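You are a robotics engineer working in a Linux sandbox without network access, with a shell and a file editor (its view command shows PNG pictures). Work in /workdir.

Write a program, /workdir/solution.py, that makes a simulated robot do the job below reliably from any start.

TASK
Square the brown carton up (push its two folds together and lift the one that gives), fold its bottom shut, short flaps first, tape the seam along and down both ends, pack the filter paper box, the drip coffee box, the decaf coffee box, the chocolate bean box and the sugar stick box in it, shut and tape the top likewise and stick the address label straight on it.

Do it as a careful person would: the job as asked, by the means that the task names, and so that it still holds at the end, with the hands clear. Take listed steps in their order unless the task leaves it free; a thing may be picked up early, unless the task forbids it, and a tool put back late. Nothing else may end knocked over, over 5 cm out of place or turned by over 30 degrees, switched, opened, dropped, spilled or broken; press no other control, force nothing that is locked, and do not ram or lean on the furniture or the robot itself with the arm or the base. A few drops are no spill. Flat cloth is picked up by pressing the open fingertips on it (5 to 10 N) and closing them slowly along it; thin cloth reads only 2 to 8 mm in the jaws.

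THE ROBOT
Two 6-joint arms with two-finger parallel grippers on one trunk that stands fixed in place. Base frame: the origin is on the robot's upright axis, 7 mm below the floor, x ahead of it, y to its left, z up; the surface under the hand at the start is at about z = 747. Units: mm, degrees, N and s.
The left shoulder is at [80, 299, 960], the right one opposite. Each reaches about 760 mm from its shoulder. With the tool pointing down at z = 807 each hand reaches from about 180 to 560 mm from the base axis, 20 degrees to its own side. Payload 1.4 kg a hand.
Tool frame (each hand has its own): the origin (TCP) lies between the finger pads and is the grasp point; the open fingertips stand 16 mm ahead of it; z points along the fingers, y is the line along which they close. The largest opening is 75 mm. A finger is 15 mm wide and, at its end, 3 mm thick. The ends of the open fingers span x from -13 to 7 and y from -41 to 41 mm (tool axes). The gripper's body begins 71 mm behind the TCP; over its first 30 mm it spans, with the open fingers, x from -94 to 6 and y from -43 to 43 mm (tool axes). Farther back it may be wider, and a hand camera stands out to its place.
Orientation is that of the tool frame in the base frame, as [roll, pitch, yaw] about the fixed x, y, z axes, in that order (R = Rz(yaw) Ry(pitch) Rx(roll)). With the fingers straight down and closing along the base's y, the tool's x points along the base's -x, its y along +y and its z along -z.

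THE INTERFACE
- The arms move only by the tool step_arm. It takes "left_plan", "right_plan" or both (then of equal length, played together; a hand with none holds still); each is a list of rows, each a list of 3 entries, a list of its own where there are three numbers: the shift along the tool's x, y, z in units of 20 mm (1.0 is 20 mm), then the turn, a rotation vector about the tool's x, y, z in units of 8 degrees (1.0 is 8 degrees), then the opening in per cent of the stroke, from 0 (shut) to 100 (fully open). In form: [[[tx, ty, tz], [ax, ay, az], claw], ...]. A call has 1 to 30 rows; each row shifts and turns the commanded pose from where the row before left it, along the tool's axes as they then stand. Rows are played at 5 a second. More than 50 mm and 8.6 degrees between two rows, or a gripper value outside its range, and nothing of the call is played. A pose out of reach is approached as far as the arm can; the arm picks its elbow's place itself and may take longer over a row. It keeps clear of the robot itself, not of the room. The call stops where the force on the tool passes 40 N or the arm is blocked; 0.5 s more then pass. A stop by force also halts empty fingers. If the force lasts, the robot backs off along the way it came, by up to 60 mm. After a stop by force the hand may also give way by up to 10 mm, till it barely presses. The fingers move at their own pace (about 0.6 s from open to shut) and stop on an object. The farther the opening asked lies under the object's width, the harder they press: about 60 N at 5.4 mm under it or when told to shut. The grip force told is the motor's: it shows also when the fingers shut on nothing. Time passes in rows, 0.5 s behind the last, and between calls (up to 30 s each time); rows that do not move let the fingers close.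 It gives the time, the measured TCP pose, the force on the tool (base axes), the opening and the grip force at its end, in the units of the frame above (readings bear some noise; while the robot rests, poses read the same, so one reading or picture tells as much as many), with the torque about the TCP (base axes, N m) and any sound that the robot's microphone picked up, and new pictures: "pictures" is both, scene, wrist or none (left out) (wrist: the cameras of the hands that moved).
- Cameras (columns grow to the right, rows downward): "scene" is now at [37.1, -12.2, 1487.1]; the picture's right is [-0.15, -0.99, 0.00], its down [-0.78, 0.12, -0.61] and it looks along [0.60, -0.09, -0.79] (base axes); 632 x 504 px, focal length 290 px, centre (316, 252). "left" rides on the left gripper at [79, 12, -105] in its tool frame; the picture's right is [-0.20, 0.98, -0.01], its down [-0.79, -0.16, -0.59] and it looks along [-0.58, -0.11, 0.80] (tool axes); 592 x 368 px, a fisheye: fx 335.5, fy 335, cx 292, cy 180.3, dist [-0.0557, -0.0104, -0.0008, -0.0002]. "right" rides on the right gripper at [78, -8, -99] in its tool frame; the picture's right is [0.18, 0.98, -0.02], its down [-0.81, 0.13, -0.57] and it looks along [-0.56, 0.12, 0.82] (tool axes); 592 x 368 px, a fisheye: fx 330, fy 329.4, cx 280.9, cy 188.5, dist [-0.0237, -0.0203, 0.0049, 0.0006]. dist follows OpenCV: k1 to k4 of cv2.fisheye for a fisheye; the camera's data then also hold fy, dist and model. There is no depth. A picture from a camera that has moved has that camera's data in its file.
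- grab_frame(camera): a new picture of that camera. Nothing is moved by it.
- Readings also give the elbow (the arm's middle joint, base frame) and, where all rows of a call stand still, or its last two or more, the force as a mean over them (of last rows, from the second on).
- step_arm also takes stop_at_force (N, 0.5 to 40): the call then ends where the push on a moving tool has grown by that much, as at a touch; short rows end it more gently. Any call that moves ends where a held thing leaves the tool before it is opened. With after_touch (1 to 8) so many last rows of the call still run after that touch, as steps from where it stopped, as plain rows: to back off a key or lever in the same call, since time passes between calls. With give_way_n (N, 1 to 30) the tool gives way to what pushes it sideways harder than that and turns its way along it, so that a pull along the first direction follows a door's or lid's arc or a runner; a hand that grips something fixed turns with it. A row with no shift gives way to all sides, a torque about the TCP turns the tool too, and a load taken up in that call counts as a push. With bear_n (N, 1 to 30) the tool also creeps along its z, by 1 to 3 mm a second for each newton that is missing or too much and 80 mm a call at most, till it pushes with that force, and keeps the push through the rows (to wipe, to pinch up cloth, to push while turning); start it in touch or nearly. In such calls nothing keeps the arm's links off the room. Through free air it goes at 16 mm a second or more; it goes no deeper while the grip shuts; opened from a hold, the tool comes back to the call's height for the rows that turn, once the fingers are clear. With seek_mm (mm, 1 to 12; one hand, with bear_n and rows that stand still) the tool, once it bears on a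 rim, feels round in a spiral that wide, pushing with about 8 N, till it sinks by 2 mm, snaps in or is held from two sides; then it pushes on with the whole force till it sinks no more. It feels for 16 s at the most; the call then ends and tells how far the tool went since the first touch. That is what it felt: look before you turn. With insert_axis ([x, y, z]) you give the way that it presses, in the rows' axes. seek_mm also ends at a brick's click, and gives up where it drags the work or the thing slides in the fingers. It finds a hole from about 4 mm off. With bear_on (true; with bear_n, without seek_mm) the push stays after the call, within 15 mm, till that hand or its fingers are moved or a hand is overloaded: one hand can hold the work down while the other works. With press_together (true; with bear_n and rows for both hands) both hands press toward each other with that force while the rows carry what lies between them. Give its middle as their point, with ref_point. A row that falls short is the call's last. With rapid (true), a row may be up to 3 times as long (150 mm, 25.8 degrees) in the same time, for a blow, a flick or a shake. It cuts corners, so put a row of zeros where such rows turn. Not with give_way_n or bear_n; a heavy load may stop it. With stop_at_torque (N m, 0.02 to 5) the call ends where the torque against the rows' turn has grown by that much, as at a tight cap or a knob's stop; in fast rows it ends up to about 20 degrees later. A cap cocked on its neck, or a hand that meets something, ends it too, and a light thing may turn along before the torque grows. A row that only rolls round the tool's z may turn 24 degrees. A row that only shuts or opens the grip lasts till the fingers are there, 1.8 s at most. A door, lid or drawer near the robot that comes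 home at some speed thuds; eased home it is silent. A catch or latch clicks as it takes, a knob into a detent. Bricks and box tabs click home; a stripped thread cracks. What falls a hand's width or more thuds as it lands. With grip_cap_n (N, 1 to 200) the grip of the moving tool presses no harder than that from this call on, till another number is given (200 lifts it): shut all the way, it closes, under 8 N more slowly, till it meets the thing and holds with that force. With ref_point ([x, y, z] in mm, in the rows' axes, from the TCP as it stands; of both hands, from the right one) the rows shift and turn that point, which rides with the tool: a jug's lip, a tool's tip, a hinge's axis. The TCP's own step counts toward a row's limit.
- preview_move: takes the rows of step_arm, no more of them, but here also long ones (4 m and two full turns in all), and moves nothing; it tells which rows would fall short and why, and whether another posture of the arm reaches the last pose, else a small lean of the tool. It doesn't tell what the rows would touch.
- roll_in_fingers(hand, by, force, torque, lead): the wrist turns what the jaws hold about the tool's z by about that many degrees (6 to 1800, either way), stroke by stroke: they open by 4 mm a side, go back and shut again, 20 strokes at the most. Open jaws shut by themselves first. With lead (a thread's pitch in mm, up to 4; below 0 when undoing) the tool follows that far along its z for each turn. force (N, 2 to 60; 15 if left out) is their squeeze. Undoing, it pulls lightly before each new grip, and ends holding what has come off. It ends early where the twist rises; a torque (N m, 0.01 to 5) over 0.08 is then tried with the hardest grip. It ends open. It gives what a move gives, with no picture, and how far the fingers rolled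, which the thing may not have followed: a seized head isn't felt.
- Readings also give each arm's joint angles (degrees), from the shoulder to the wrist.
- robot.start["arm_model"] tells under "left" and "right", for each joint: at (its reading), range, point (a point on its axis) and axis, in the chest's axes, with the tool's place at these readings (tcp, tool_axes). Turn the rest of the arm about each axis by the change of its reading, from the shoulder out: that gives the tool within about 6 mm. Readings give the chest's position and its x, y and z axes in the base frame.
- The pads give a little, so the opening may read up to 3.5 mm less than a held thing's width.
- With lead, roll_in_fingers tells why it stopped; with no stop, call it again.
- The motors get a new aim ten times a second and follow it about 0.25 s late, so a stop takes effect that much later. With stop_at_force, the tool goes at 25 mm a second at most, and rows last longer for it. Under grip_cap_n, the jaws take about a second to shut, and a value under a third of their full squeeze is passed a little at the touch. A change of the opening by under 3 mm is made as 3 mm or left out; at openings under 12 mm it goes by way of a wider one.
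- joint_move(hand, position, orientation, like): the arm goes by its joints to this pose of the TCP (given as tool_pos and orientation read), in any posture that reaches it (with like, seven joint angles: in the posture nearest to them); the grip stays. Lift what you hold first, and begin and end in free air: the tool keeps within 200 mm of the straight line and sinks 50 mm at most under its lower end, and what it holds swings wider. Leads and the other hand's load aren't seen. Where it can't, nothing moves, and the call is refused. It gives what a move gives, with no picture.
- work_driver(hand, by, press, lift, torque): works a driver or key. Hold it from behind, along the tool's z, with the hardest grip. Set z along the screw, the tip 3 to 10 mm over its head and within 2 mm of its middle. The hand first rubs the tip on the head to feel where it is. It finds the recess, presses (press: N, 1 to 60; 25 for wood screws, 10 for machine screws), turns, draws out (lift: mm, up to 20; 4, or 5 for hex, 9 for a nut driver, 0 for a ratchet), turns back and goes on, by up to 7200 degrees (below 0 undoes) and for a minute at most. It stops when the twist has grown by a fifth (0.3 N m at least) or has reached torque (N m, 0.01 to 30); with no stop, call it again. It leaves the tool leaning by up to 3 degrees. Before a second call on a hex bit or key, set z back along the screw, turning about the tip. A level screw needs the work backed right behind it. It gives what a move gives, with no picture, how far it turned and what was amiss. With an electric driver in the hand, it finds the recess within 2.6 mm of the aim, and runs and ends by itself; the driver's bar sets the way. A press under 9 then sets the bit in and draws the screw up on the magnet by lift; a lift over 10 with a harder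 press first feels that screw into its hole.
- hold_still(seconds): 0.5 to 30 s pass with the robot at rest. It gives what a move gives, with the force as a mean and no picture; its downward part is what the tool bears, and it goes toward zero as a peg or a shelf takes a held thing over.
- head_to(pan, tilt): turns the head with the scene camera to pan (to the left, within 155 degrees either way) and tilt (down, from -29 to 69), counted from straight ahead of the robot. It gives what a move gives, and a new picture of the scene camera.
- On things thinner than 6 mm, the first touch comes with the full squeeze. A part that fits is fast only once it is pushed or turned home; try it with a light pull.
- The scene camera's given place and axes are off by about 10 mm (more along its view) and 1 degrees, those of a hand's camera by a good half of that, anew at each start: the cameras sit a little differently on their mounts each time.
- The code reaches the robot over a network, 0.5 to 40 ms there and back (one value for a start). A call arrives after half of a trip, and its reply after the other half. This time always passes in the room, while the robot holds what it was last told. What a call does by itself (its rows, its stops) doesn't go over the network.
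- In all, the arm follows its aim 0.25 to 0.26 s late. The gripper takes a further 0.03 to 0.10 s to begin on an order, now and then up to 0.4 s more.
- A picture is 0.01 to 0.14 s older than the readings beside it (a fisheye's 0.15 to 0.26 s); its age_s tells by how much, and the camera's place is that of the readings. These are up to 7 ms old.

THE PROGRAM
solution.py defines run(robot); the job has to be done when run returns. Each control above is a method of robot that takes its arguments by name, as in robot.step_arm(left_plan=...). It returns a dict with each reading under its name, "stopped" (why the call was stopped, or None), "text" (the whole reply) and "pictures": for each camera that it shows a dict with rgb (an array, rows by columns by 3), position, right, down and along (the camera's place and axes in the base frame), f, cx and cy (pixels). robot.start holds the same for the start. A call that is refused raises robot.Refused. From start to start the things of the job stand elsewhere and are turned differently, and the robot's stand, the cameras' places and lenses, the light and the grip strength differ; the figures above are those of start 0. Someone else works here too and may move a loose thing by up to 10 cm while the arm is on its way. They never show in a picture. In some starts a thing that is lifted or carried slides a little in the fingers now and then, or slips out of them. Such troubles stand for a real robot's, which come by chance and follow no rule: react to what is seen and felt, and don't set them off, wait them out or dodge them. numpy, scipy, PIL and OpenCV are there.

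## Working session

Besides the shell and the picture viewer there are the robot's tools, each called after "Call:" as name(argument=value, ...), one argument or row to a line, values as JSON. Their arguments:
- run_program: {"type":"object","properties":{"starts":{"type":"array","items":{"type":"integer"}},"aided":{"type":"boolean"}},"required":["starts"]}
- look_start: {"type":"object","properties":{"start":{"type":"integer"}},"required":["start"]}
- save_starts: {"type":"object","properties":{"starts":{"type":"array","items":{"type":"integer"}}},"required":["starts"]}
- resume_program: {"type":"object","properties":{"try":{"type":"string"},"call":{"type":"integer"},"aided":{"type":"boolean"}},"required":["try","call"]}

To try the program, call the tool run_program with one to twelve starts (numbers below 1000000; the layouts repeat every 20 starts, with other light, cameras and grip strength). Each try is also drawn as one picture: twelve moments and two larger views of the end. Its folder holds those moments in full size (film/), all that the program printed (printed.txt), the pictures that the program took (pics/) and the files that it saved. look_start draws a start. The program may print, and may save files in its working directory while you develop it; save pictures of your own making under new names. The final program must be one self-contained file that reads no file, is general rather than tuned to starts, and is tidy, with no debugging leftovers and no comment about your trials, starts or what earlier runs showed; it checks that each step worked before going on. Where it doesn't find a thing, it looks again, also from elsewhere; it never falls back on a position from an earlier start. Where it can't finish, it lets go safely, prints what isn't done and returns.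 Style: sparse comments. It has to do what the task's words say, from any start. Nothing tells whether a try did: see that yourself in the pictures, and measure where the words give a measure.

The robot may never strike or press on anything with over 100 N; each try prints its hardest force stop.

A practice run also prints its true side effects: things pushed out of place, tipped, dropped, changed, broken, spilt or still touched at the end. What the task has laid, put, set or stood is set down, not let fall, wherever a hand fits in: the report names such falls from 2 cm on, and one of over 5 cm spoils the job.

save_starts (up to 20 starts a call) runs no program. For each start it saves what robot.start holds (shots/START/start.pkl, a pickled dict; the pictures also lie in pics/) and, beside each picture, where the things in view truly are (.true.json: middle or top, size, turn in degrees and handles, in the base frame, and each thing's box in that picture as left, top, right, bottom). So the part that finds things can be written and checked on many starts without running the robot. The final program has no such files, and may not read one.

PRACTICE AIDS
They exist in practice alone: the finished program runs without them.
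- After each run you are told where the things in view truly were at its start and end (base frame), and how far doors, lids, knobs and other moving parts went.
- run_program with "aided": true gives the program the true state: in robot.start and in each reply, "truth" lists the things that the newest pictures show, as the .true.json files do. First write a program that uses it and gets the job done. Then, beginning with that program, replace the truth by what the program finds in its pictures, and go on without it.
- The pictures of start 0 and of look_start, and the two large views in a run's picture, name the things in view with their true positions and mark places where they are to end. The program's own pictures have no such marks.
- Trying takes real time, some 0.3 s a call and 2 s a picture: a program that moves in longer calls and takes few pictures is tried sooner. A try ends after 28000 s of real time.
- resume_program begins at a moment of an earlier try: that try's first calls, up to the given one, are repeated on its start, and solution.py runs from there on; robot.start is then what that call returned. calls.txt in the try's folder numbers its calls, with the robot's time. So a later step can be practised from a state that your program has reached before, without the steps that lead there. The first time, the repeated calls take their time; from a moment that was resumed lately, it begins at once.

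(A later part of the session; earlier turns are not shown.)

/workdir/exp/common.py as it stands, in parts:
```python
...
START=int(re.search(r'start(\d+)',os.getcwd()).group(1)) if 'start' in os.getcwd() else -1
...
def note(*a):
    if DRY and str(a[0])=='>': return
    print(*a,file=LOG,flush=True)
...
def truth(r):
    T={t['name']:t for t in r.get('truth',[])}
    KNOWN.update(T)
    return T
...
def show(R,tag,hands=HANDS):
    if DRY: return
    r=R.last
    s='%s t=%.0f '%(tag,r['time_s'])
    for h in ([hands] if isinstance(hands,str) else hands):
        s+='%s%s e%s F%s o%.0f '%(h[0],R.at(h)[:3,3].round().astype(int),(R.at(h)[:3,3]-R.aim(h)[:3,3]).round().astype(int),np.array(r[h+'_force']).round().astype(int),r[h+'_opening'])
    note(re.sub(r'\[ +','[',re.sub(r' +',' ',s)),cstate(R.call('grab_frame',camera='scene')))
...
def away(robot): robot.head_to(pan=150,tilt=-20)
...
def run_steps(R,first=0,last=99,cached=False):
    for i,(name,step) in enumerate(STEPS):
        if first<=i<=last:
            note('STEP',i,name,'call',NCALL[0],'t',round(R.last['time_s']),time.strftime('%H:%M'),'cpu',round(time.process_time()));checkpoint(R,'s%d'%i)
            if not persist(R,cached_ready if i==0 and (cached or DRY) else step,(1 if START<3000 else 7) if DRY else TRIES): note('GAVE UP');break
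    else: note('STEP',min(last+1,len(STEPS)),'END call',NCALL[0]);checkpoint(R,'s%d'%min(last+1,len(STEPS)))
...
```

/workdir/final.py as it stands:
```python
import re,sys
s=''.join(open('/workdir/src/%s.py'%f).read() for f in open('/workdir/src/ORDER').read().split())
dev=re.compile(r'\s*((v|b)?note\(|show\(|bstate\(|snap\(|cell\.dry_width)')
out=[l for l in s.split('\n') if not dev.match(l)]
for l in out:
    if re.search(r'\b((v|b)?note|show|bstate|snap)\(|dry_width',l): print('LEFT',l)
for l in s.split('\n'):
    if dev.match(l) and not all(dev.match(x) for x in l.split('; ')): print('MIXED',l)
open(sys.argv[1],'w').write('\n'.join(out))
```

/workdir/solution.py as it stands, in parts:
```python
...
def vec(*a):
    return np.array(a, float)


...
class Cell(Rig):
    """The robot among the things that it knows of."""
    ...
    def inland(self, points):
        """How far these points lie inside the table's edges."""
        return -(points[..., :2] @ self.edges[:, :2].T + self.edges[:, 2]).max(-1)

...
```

```bash
cd /workdir && cat exp/common.py | head -70; cat > exp/xroll.py <<'E'
def run(robot):
    R=Cell(robot);truth(robot.start)
    try: run_steps(R,0,7)
    except Exception: note('CRASH',traceback.format_exc()[-900:])
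    away(robot)
E
cat $(for f in $(cat src/ORDER); do echo src/$f.py; done) exp/common.py exp/xroll.py > solution.py; python3 lint.py solution.py
```

```text
import time, os, sys, json, pickle, re, traceback
np.set_printoptions(precision=1,suppress=True,linewidth=200)
START=int(re.search(r'start(\d+)',os.getcwd()).group(1)) if 'start' in os.getcwd() else -1
DRY='DRY' in os.environ
LOG=open('log.txt','w')
def note(*a):
    if DRY and str(a[0])=='>': return
    print(*a,file=LOG,flush=True)
KNOWN={}
def truth(r):
    T={t['name']:t for t in r.get('truth',[])}
    KNOWN.update(T)
    return T
def cstate(r):
    T=truth(r);s=''
    if 'brown carton' in T: c=T['brown carton'];s+='C%s y%g t%g '%(np.array(c['centre']).astype(int),c['yaw'],c['tilt'])
    for n,t in sorted(T.items()):
        if 'now' in t and abs(t['now'])>2.5 and 'carton' in n and not n.endswith('t wall'): s+=''.join(w[0] for w in n.split()[2:])+'=%.0f '%t['now']
    return s
def show(R,tag,hands=HANDS):
    if DRY: return
    r=R.last
    s='%s t=%.0f '%(tag,r['time_s'])
    for h in ([hands] if isinstance(hands,str) else hands):
        s+='%s%s e%s F%s o%.0f '%(h[0],R.at(h)[:3,3].round().astype(int),(R.at(h)[:3,3]-R.aim(h)[:3,3]).round().astype(int),np.array(r[h+'_force']).round().astype(int),r[h+'_opening'])
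    note(re.sub(r'\[ +','[',re.sub(r' +',' ',s)),cstate(R.call('grab_frame',camera='scene')))
_call=Rig.call
NCALL=[0]
def call(self,name,**kw):
    r=_call(self,name,**kw);NCALL[0]+=1;truth(r)
    if DRY: self.heard+=['rip','rip']
    extra=[l for l in r['text'].split('\n') if l and not re.match(r'(heard: (rip|, )+$|time_s|left_|right_|chest|head pan|left joints|right joints|stops so|stopped)',l) and 'mean' not in l and 'picture' not in l.lower()]
    if (extra or r['stopped']) and name!='grab_frame': note('  !call',NCALL[0],(r['stopped'] or '')[:90],*[e.replace('approached as far as the arm can','')[:130] for e in extra])
    return r
Rig.call=call
_play=Rig.play
def play(self,paths,**kw):
    q={h:solve_arm(h,self.arms[h].sent)[0] for h in HANDS};m=999
    for i in range(0,len(next(iter(paths.values()))),2):
        for h,p in paths.items(): g=Goal(p[i][0]);g.push=p[i][2];q[h]=self.arms[h].strained(g)
        m=min(m,Solids([],moved(inv(FOOTING['left']),arm_balls('left',q['left'],PALM,True))).room(moved(inv(FOOTING['right']),arm_balls('right',q['right'],PALM,True))))
    j=min(solve_arm(h,T)[1] for h,p in paths.items() for T,_,_ in p)
    if j<0.5: note('  edge',round(j,1),*[f.name for f in traceback.extract_stack()[-5:-2]])
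    if m<33: note('  tight',round(m),*['%s:%d'%(f.name,f.lineno) for f in traceback.extract_stack()[-5:-2]])
    return _play(self,paths,**kw)
Rig.play=play
def where(): return ' '.join('%s:%d'%(f.name,f.lineno) for f in traceback.extract_tb(sys.exc_info()[2])[1:5])
def away(robot): robot.head_to(pan=150,tilt=-20)
def flat_(o):
    if isinstance(o,dict): return {k:flat_(v) for k,v in o.items()}
    if isinstance(o,list): return [flat_(v) for v in o]
    if type(o).__name__ in ('Cell','Arm','Block','Carton','View'): return ('@',type(o).__name__,flat_({k:v for k,v in o.__dict__.items() if k not in('robot','last','rgb')}))
    return o
def back_(o):
    if isinstance(o,dict): return {k:back_(v) for k,v in o.items()}
    if isinstance(o,list): return [back_(v) for v in o]
    if isinstance(o,tuple) and len(o)==3 and isinstance(o[0],str) and o[0]=='@':
        c=globals()[o[1]];x=c.__new__(c);x.__dict__.update(back_(o[2]));return x
    return o
def checkpoint(R,name,**extra):
    pickle.dump(dict(cal=(ZERO,FOOTING),cell=flat_(R),known=KNOWN,n=NCALL[0],start=START,extra=flat_(extra)),open('ck_%s.pkl'%name,'wb'))
def resumed(robot,path):
    d=pickle.load(open(path,'rb'));R=back_(d['cell']);R.robot=robot;R.last=robot.start
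    R.white={k:(tuple(w)+(0.27,))[:4] for k,w in R.white.items()}
    R.__dict__={'crowded':False,'retrying':False,'creased':[False,False],'gun_out':False,'lost_over_carton':None,**R.__dict__}
    KNOWN.update(d['known']);NCALL[0]=d['n'];ZERO.update(d['cal'][0]);FOOTING.update(d['cal'][1])
    if DRY:
        for h in HANDS:
            T=inv(FOOTING[h])@R.arms[h].sent;robot.put(h,T[:3,3],Rotation.from_matrix(T[:3,:3]));robot.r[h+'_opening']=R.arms[h].width
```

```bash
cd /workdir && cat > exp/xroll.py <<'E'
_together=together
def together(cell,stages,**kw):
    if len(stages)<8 or cell.carton.turns!=1 or not cell.taped[0]: return _together(cell,stages,**kw)
    for i in range(0,len(stages),2):
        _together(cell,stages[i:i+2],speed=kw['speed']);show(cell,'  roll %d'%i)
def run(robot):
    R=Cell(robot);truth(robot.start)
    try:
        run_steps(R,0,6)
        note('inland',R.inland(vec(336,135,0)))
        if START==894: R.edges=R.edges-(0,0,60)
        run_steps(R,6,7)
    except Exception: note('CRASH',traceback.format_exc()[-900:])
    away(robot)
E
cat $(for f in $(cat src/ORDER); do echo src/$f.py; done) exp/common.py exp/xroll.py > solution.py; python3 lint.py solution.py; grep -n -A14 "^def run_steps" exp/common.py
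```

```text
146:def run_steps(R,first=0,last=99,cached=False):
147-    for i,(name,step) in enumerate(STEPS):
148-        if first<=i<=last:
149-            note('STEP',i,name,'call',NCALL[0],'t',round(R.last['time_s']),time.strftime('%H:%M'),'cpu',round(time.process_time()));checkpoint(R,'s%d'%i)
150-            if not persist(R,cached_ready if i==0 and (cached or DRY) else step,(1 if START<3000 else 7) if DRY else TRIES): note('GAVE UP');break
151-    else: note('STEP',min(last+1,len(STEPS)),'END call',NCALL[0]);checkpoint(R,'s%d'%min(last+1,len(STEPS)))
152-TRIES=5
153-def vnote(*a):
154-    if 'KEEP' in os.environ: note(*a)
```

Call:
run_program(
  starts=[894,896],
  aided=true,
)

```text
start 894: the program ran to its end; ended at 943 s after 534 calls; force stops 0; side effects: mo filters on the floor; picture: runs/116_start894/film.png
truly, at the start (base frame, mm): brown carton middle [522.0, 123.0, 735.0], turned -91.0 degrees; filter paper box middle [623.0, 397.0, 748.0], turned -27.0 degrees; brown carton inside top [477.0, 124.0, 812.0], turned -91.0 degrees; drip coffee box middle [528.0, 298.0, 754.0], turned -19.0 degrees; decaf coffee box middle [510.0, 453.0, 754.0], turned -164.0 degrees; chocolate bean box middle [700.0, 188.0, 751.0], turned 25.0 degrees; sugar stick box middle [405.0, 401.0, 749.0], turned 147.0 degrees; address label middle [481.0, -361.0, 809.0], turned -91.0 degrees; brown carton back bottom flap middle [431.0, -25.0, 745.0], turned to 0.0 degrees (shut 90.0, open 0.0); brown carton left bottom flap middle [438.0, 160.0, 742.0], turned to 0.0 degrees (shut 90.0, open 0.0); brown carton front bottom flap middle [433.0, 125.0, 735.0], turned to 0.0 degrees (shut 90.0, open 0.0); brown carton left wall middle [523.0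, 158.0, 742.0], turned to 2.0 degrees (shut 90.0, open 0.0); brown carton back wall middle [519.0, -27.0, 745.0], turned to 178.0 degrees (shut 90.0, open 0.0); brown carton left top flap middle [608.0, 157.0, 742.0], turned to 0.0 degrees (shut 90.0, open 0.0); brown carton back top flap middle [608.0, -28.0, 745.0], turned to 0.0 degrees (shut 90.0, open 0.0); brown carton front top flap middle [611.0, 122.0, 735.0], turned to 0.0 degrees (shut 90.0, open 0.0)
truly, at the end (base frame, mm): brown carton middle [538.0, 129.0, 786.0], turned -92.0 degrees; filter paper box middle [324.0, 0.0, 8.0], turned -77.0 degrees; drip coffee box middle [419.0, 514.0, 754.0], turned 45.0 degrees; sugar stick box middle [405.0, 401.0, 749.0], turned 147.0 degrees; address label middle [481.0, -361.0, 809.0], turned -91.0 degrees; label feeder middle [514.0, -362.0, 771.0], turned -91.0 degrees; roast sample tin middle [472.0, -700.0, 765.0], turned -91.0 degrees; brown carton back top flap middle [385.0, 141.0, 875.0], turned to 0.6 degrees (shut 90.0, open 0.0); brown carton back wall middle [384.0, 141.0, 786.0], turned to 87.7 degrees (shut 90.0, open 0.0)
truly, parts that move: brown carton back bottom flap turns from 90 (shut) to 0 (open) degrees: 0 at the start, -1.4 to 90.6 on the way, 90.4 at the end; brown carton left bottom flap turns from 90 (shut) to 0 (open) degrees: 0 at the start, 0 to 164.4 on the way, 95.6 at the end; brown carton front bottom flap turns from 90 (shut) to 0 (open) degrees: 0 at the start, -4.8 to 90.6 on the way, 90.5 at the end; brown carton left wall turns from 90 (shut) to 0 (open) degrees: 2 at the start, 2 to 135 on the way, 92.3 at the end; brown carton back wall turns from 90 (shut) to 0 (open) degrees: 178 at the start, 45 to 178 on the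 way, 87.7 at the end; brown carton left top flap turns from 90 (shut) to 0 (open) degrees: 0 at the start, 0 to 0.3 on the way, 0.3 at the end; brown carton back top flap turns from 90 (shut) to 0 (open) degrees: 0 at the start, 0 to 1.1 on the way, 0.6 at the end; brown carton front top flap turns from 90 (shut) to 0 (open) degrees: 0 at the start, -0.2 to 1.5 on the way, 0.2 at the end
Trouble: the left hand cannot reach [727. 304. 848.].
Trouble: the left hand cannot reach [695. 290. 848.].
Trouble: the filter paper box is nowhere to be seen.
Trouble: the filter paper box is nowhere to be seen.
Trouble: the filter paper box is nowhere to be seen.

start 896: the program ran to its end; ended at 1114 s after 619 calls; force stops 0; side effects: none; picture: runs/116_start896/film.png
truly, at the start (base frame, mm): filter paper box middle [467.0, 252.0, 746.0], turned -142.0 degrees; brown carton inside top [470.0, 82.0, 811.0], turned -101.0 degrees; drip coffee box middle [695.0, 86.0, 752.0], turned -82.0 degrees; decaf coffee box middle [611.0, 336.0, 752.0], turned 14.0 degrees; chocolate bean box middle [472.0, 468.0, 749.0], turned -146.0 degrees; sugar stick box middle [672.0, 237.0, 747.0], turned 15.0 degrees; address label middle [592.0, -439.0, 807.0], turned -75.0 degrees; brown carton back bottom flap middle [399.0, -57.0, 743.0], turned to 0.0 degrees (shut 90.0, open 0.0); brown carton back wall middle [486.0, -73.0, 743.0], turned to 178.0 degrees (shut 90.0, open 0.0); brown carton left bottom flap middle [436.0, 124.0, 741.0], turned to 0.0 degrees (shut 90.0, open 0.0); brown carton front bottom flap middle [426.0, 90.0, 734.0], turned to 0.0 degrees (shut 90.0, open 0.0); brown carton left wall middle [520.0, 109.0, 741.0], turned to 2.0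 degrees (shut 90.0, open 0.0); red tape gun middle [492.0, -253.0, 761.0], turned -7.0 degrees; brown carton back top flap middle [574.0, -90.0, 743.0], turned to 0.0 degrees (shut 90.0, open 0.0); brown carton front top flap middle [601.0, 58.0, 734.0], turned to 0.0 degrees (shut 90.0, open 0.0); brown carton left top flap middle [603.0, 93.0, 741.0], turned to 0.0 degrees (shut 90.0, open 0.0)
truly, at the end (base frame, mm): brown carton middle [529.0, 136.0, 785.0], turned -88.0 degrees; filter paper box middle [450.0, 187.0, 754.0], turned 92.0 degrees; brown carton inside top [453.0, 133.0, 740.0], turned -88.0 degrees; drip coffee box middle [405.0, 77.0, 760.0], turned -88.0 degrees; decaf coffee box middle [471.0, 78.0, 760.0], turned -88.0 degrees; chocolate bean box middle [451.0, 178.0, 785.0], turned 92.0 degrees; sugar stick box middle [465.0, 83.0, 795.0], turned -88.0 degrees; address label middle [592.0, -439.0, 807.0], turned -75.0 degrees; brown carton back top flap middle [376.0, 137.0, 874.0], turned to 0.9 degrees (shut 90.0, open 0.0); roast sample tin middle [471.0, -737.0, 763.0], turned -90.0 degrees; red tape gun middle [497.0, -254.0, 761.0], turned -4.0 degrees; brown carton back wall middle [376.0, 137.0, 785.0], turned to 87.7 degrees (shut 90.0, open 0.0)
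truly, parts that move: brown carton back bottom flap turns from 90 (shut) to 0 (open) degrees: 0 at the start, -1.4 to 90.6 on the way, 90.3 at the end; brown carton back wall turns from 90 (shut) to 0 (open) degrees: 178 at the start, 45 to 178 on the way, 87.7 at the end; brown carton left bottom flap turns from 90 (shut) to 0 (open) degrees: 0 at the start, 0 to 164.5 on the way, 90 at the end; brown carton front bottom flap turns from 90 (shut) to 0 (open) degrees: 0 at the start, -4.9 to 90.6 on the way, 90.3 at the end; brown carton left wall turns from 90 (shut) to 0 (open) degrees: 2 at the start, 2 to 135 on the way, 92.3 at the end; brown carton back top flap turns from 90 (shut) to 0 (open) degrees: 0 at the start, 0 to 1.2 on the way, 0.9 at the end; brown carton front top flap turns from 90 (shut) to 0 (open) degrees: 0 at the start, -0.2 to 2.2 on the way, 0.2 at the end; brown carton left top flap turns from 90 (shut) to 0 (open) degrees: 0 at the start, 0 to 0 on the way, -0 at the end
```

```bash
cd /workdir; grep -n "STEP\|TROUBLE\|roll\|shift\|fetch\|inland\|filte\|moved\|let go" runs/116_start894/log.txt | cut -c1-210 | head -90
```

```text
1:STEP 0 look the table over call 0 t 0 07:35 cpu 0
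5:STEP 1 make room call 55 t 74 07:36 cpu 7
6:shift drip coffee box left 0 12 [ 0. 11. -1. -6.] [420. 508.  44.]
10:shift chocolate bean box left 1 12 [  0.  44.  -1. -12.] [504. 355.  22.]
17:STEP 2 square the carton call 105 t 171 07:38 cpu 28
25:STEP 3 turn its bottom up call 138 t 238 07:39 cpu 37
29:moved t=260 l[443 238 911] e[-1 -4 0] F[-2 3 0] o0 r[487 -10 908] e[0 1 -3] F[-1 -4 -1] o0  C[396  84 870] y-84 t94 bw=72 
30:>let go t=264 l[443 265 896] e[1 0 -1] F[-1 -3 2] o0 r[488 -35 893] e[0 -1 -4] F[1 0 -1] o0  C[396  95 860] y-82 t90 bw=82 
32:STEP 4 fold the bottom call 159 t 279 07:39 cpu 42
45:moved t=374 l[427 238 895] e[-5 -3 -1] F[-2 5 2] o0 r[478 -12 898] e[2 1 2] F[4 -5 0] o0  C[385 101 860] y-82 t90 bw=88 lbf=98 rbf=101 
46:>let go t=377 l[430 265 895] e[0 2 0] F[0 -1 -1] o0 r[477 -35 894] e[-1 -1 -1] F[1 1 0] o0  C[386 101 860] y-83 t90 bw=88 lbf=98 rbf=101 
62:STEP 5 tape the bottom call 246 t 442 07:42 cpu 50
66:moved t=461 l[474 233 896] e[-3 -1 -1] F[-1 3 0] o0 r[470 -24 896] e[0 0 0] F[2 -5 -1] o0  C[405 106 860] y-94 t90 bbf=52 bw=88 fbf=52 lbf=98 rbf=101 
67:>let go t=464 l[480 256 898] e[0 0 0] F[-2 -2 0] o0 r[467 -46 895] e[0 -1 0] F[2 1 0] o0  C[405 107 860] y-95 t90 bbf=52 fbf=52 lbf=98 rbf=101 
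111:STEP 6 turn it top up call 372 t 669 07:47 cpu 62
115: roll 0 t=687 l[433 237 857] e[-2 -1 -3] F[1 4 -1] o0 r[417 -19 859] e[1 0 0] F[1 -6 0] o0  C[411 109 867] y-94 t92 bbf=90 fbf=91 lbf=98 rbf=101 
116: roll 2 t=689 l[420 245 897] e[3 0 3] F[0 3 0] o0 r[400 -9 896] e[-2 2 1] F[0 -5 -2] o0  C[401 119 912] y-96 t113 bbf=90 fbf=91 rbf=101 
117: roll 4 t=691 l[410 255 919] e[1 1 4] F[0 5 0] o0 r[395 -1 913] e[-2 1 -2] F[-2 -5 -2] o0  C[420 126 926] y-92 t174 bbf=90 bw=88 fbf=91 rbf=100 
118: roll 6 t=692 l[405 265 915] e[1 1 -2] F[0 2 0] o0 r[394 9 912] e[-2 1 -4] F[-1 -6 0] o0  C[420 136 921] y-91 t166 bbf=90 bw=88 fbf=91 rbf=100 
119: roll 8 t=693 l[450 263 894] e[0 -1 -3] F[-1 2 -1] o0 r[439 7 892] e[-2 0 -5] F[-2 -4 0] o0  C[465 133 900] y-90 t166 bbf=90 bw=88 fbf=91 rbf=100 
120: roll 10 t=695 l[496 263 890] e[0 1 23] F[-1 3 5] o0 r[490 8 887] e[2 3 20] F[-4 -7 4] o0  C[515 134 896] y-89 t157 bbf=90 fbf=91 lbf=97 rbf=100 
121:moved t=695 l[496 263 890] e[0 1 23] F[-1 3 5] o0 r[490 8 887] e[2 3 20] F[-4 -7 4] o0  C[515 134 896] y-89 t157 bbf=90 fbf=91 lbf=97 rbf=100 
122:>let go t=698 l[496 286 869] e[0 2 3] F[-2 -2 2] o0 r[485 -16 865] e[-2 0 0] F[1 1 -1] o0  C[433 133 889] y-87 t180 bbf=90 fbf=90 rbf=100 
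126:moved t=731 l[453 265 836] e[0 1 7] F[-2 6 2] o0 r[443 7 836] e[-1 0 8] F[-2 -8 3] o0  C[536 130 786] y-91 t90 bw=88 lbf=96 rbf=99 
127:>let go t=734 l[452 287 827] e[-2 1 0] F[0 -2 0] o0 r[441 -16 826] e[-2 -1 -1] F[1 1 -1] o0  C[538 129 786] y-92 t90 bbf=90 bw=88 lbf=96 rbf=99 
130:STEP 7 END call 421
131:inland 16.5373282891062
132:STEP 6 turn it top up call 421 t 750 07:49 cpu 74
135:STEP 7 pack the boxes call 423 t 750 07:49 cpu 77
137:pack filter paper box 6 [39.  35.5] -60
138:shift filter paper box left 0 9 [-14.  25.  -1.   1.] [331. 310. 111.]
140:    filte [-1.  1.  0.] 0 tilt 0 
142:    filte [-287.  116. -739.] -8 tilt 180 
143:  close filte 0.14
145:TROUBLE the left hand cannot reach [727. 304. 848.] pack_boxes:2917 pack_box:2634 see_boxes:1496 find_box_closely:1429
147:  close filte 0.1
149:TROUBLE the left hand cannot reach [695. 290. 848.] pack_boxes:2917 pack_box:2634 see_boxes:1496 find_box_closely:1429
151:TROUBLE the filter paper box is nowhere to be seen pack_boxes:2917 pack_box:2634 see_boxes:1506
153:TROUBLE the filter paper box is nowhere to be seen pack_boxes:2917 pack_box:2634 see_boxes:1506
155:  close filte 0.53
158:TROUBLE the filter paper box is nowhere to be seen pack_boxes:2917 pack_box:2634 see_boxes:1506
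```

```bash
cd /workdir && grep -n "roll \|inland" runs/116_start896/log.txt | cut -c1-170
```

```text
132: roll 0 t=770 l[437 236 854] e[-1 2 -4] F[0 6 -2] o0 r[419 -21 857] e[0 1 -1] F[1 -6 -2] o0  C[411 108 866] y-94 t92 bbf=90 fbf=91 lbf=98 rbf=100 
133: roll 2 t=772 l[415 243 891] e[0 0 -3] F[0 5 -1] o0 r[399 -13 890] e[-1 0 -3] F[0 -7 0] o0  C[395 116 907] y-94 t112 bbf=90 fbf=91 rbf=100 
134: roll 4 t=773 l[403 254 916] e[1 1 2] F[0 4 -2] o0 r[390 -4 911] e[1 -1 -3] F[0 -5 -3] o0  C[410 125 928] y-92 t175 bbf=90 fbf=91 rbf=100 
135: roll 6 t=774 l[393 265 916] e[1 1 0] F[0 6 0] o0 r[381 8 911] e[-2 0 -5] F[0 -6 1] o0  C[406 136 921] y-92 t166 bbf=90 fbf=91 rbf=100 
136: roll 8 t=776 l[436 264 893] e[0 0 -3] F[-1 5 0] o0 r[426 6 890] e[-1 -1 -6] F[-2 -6 0] o0  C[451 133 900] y-91 t167 bbf=90 bw=88 fbf=91 rbf=100 
137: roll 10 t=778 l[483 265 886] e[0 2 20] F[-2 5 4] o0 r[477 8 885] e[4 2 19] F[-2 -7 4] o0  C[501 135 896] y-89 t162 bbf=90 fbf=90 lbf=96 rbf=100 
148:inland 31.56785176332204
```

```bash
cd /workdir; rm exp/xroll.py; python3 final.py solution.py; python3 lint.py solution.py all; cp solution.py old/solution_117.py; cp -r src old/src_117; diff old/solution_113.py solution.py
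```

```text
unused ['run']
1588,1589c1588,1590
<         places = [spot(cell, *(BENCH if carton.turns else FOLDING)) @ pose((-back, 0, 0)) for back in (0, 30, 60)]
<         move_carton(cell, best_of([carton.at(place, 1) for place in places], room, 12))
---
>         usual = carton.at(spot(cell, *(BENCH if carton.turns else FOLDING)), 1)
>         inward = np.clip(60 - cell.inland(usual.block.corners()).min(), 0, 50)
>         move_carton(cell, best_of([usual.at(usual.place @ pose((inward - back, 0, 0))) for back in (0, 30, 60)], room, 12))
```

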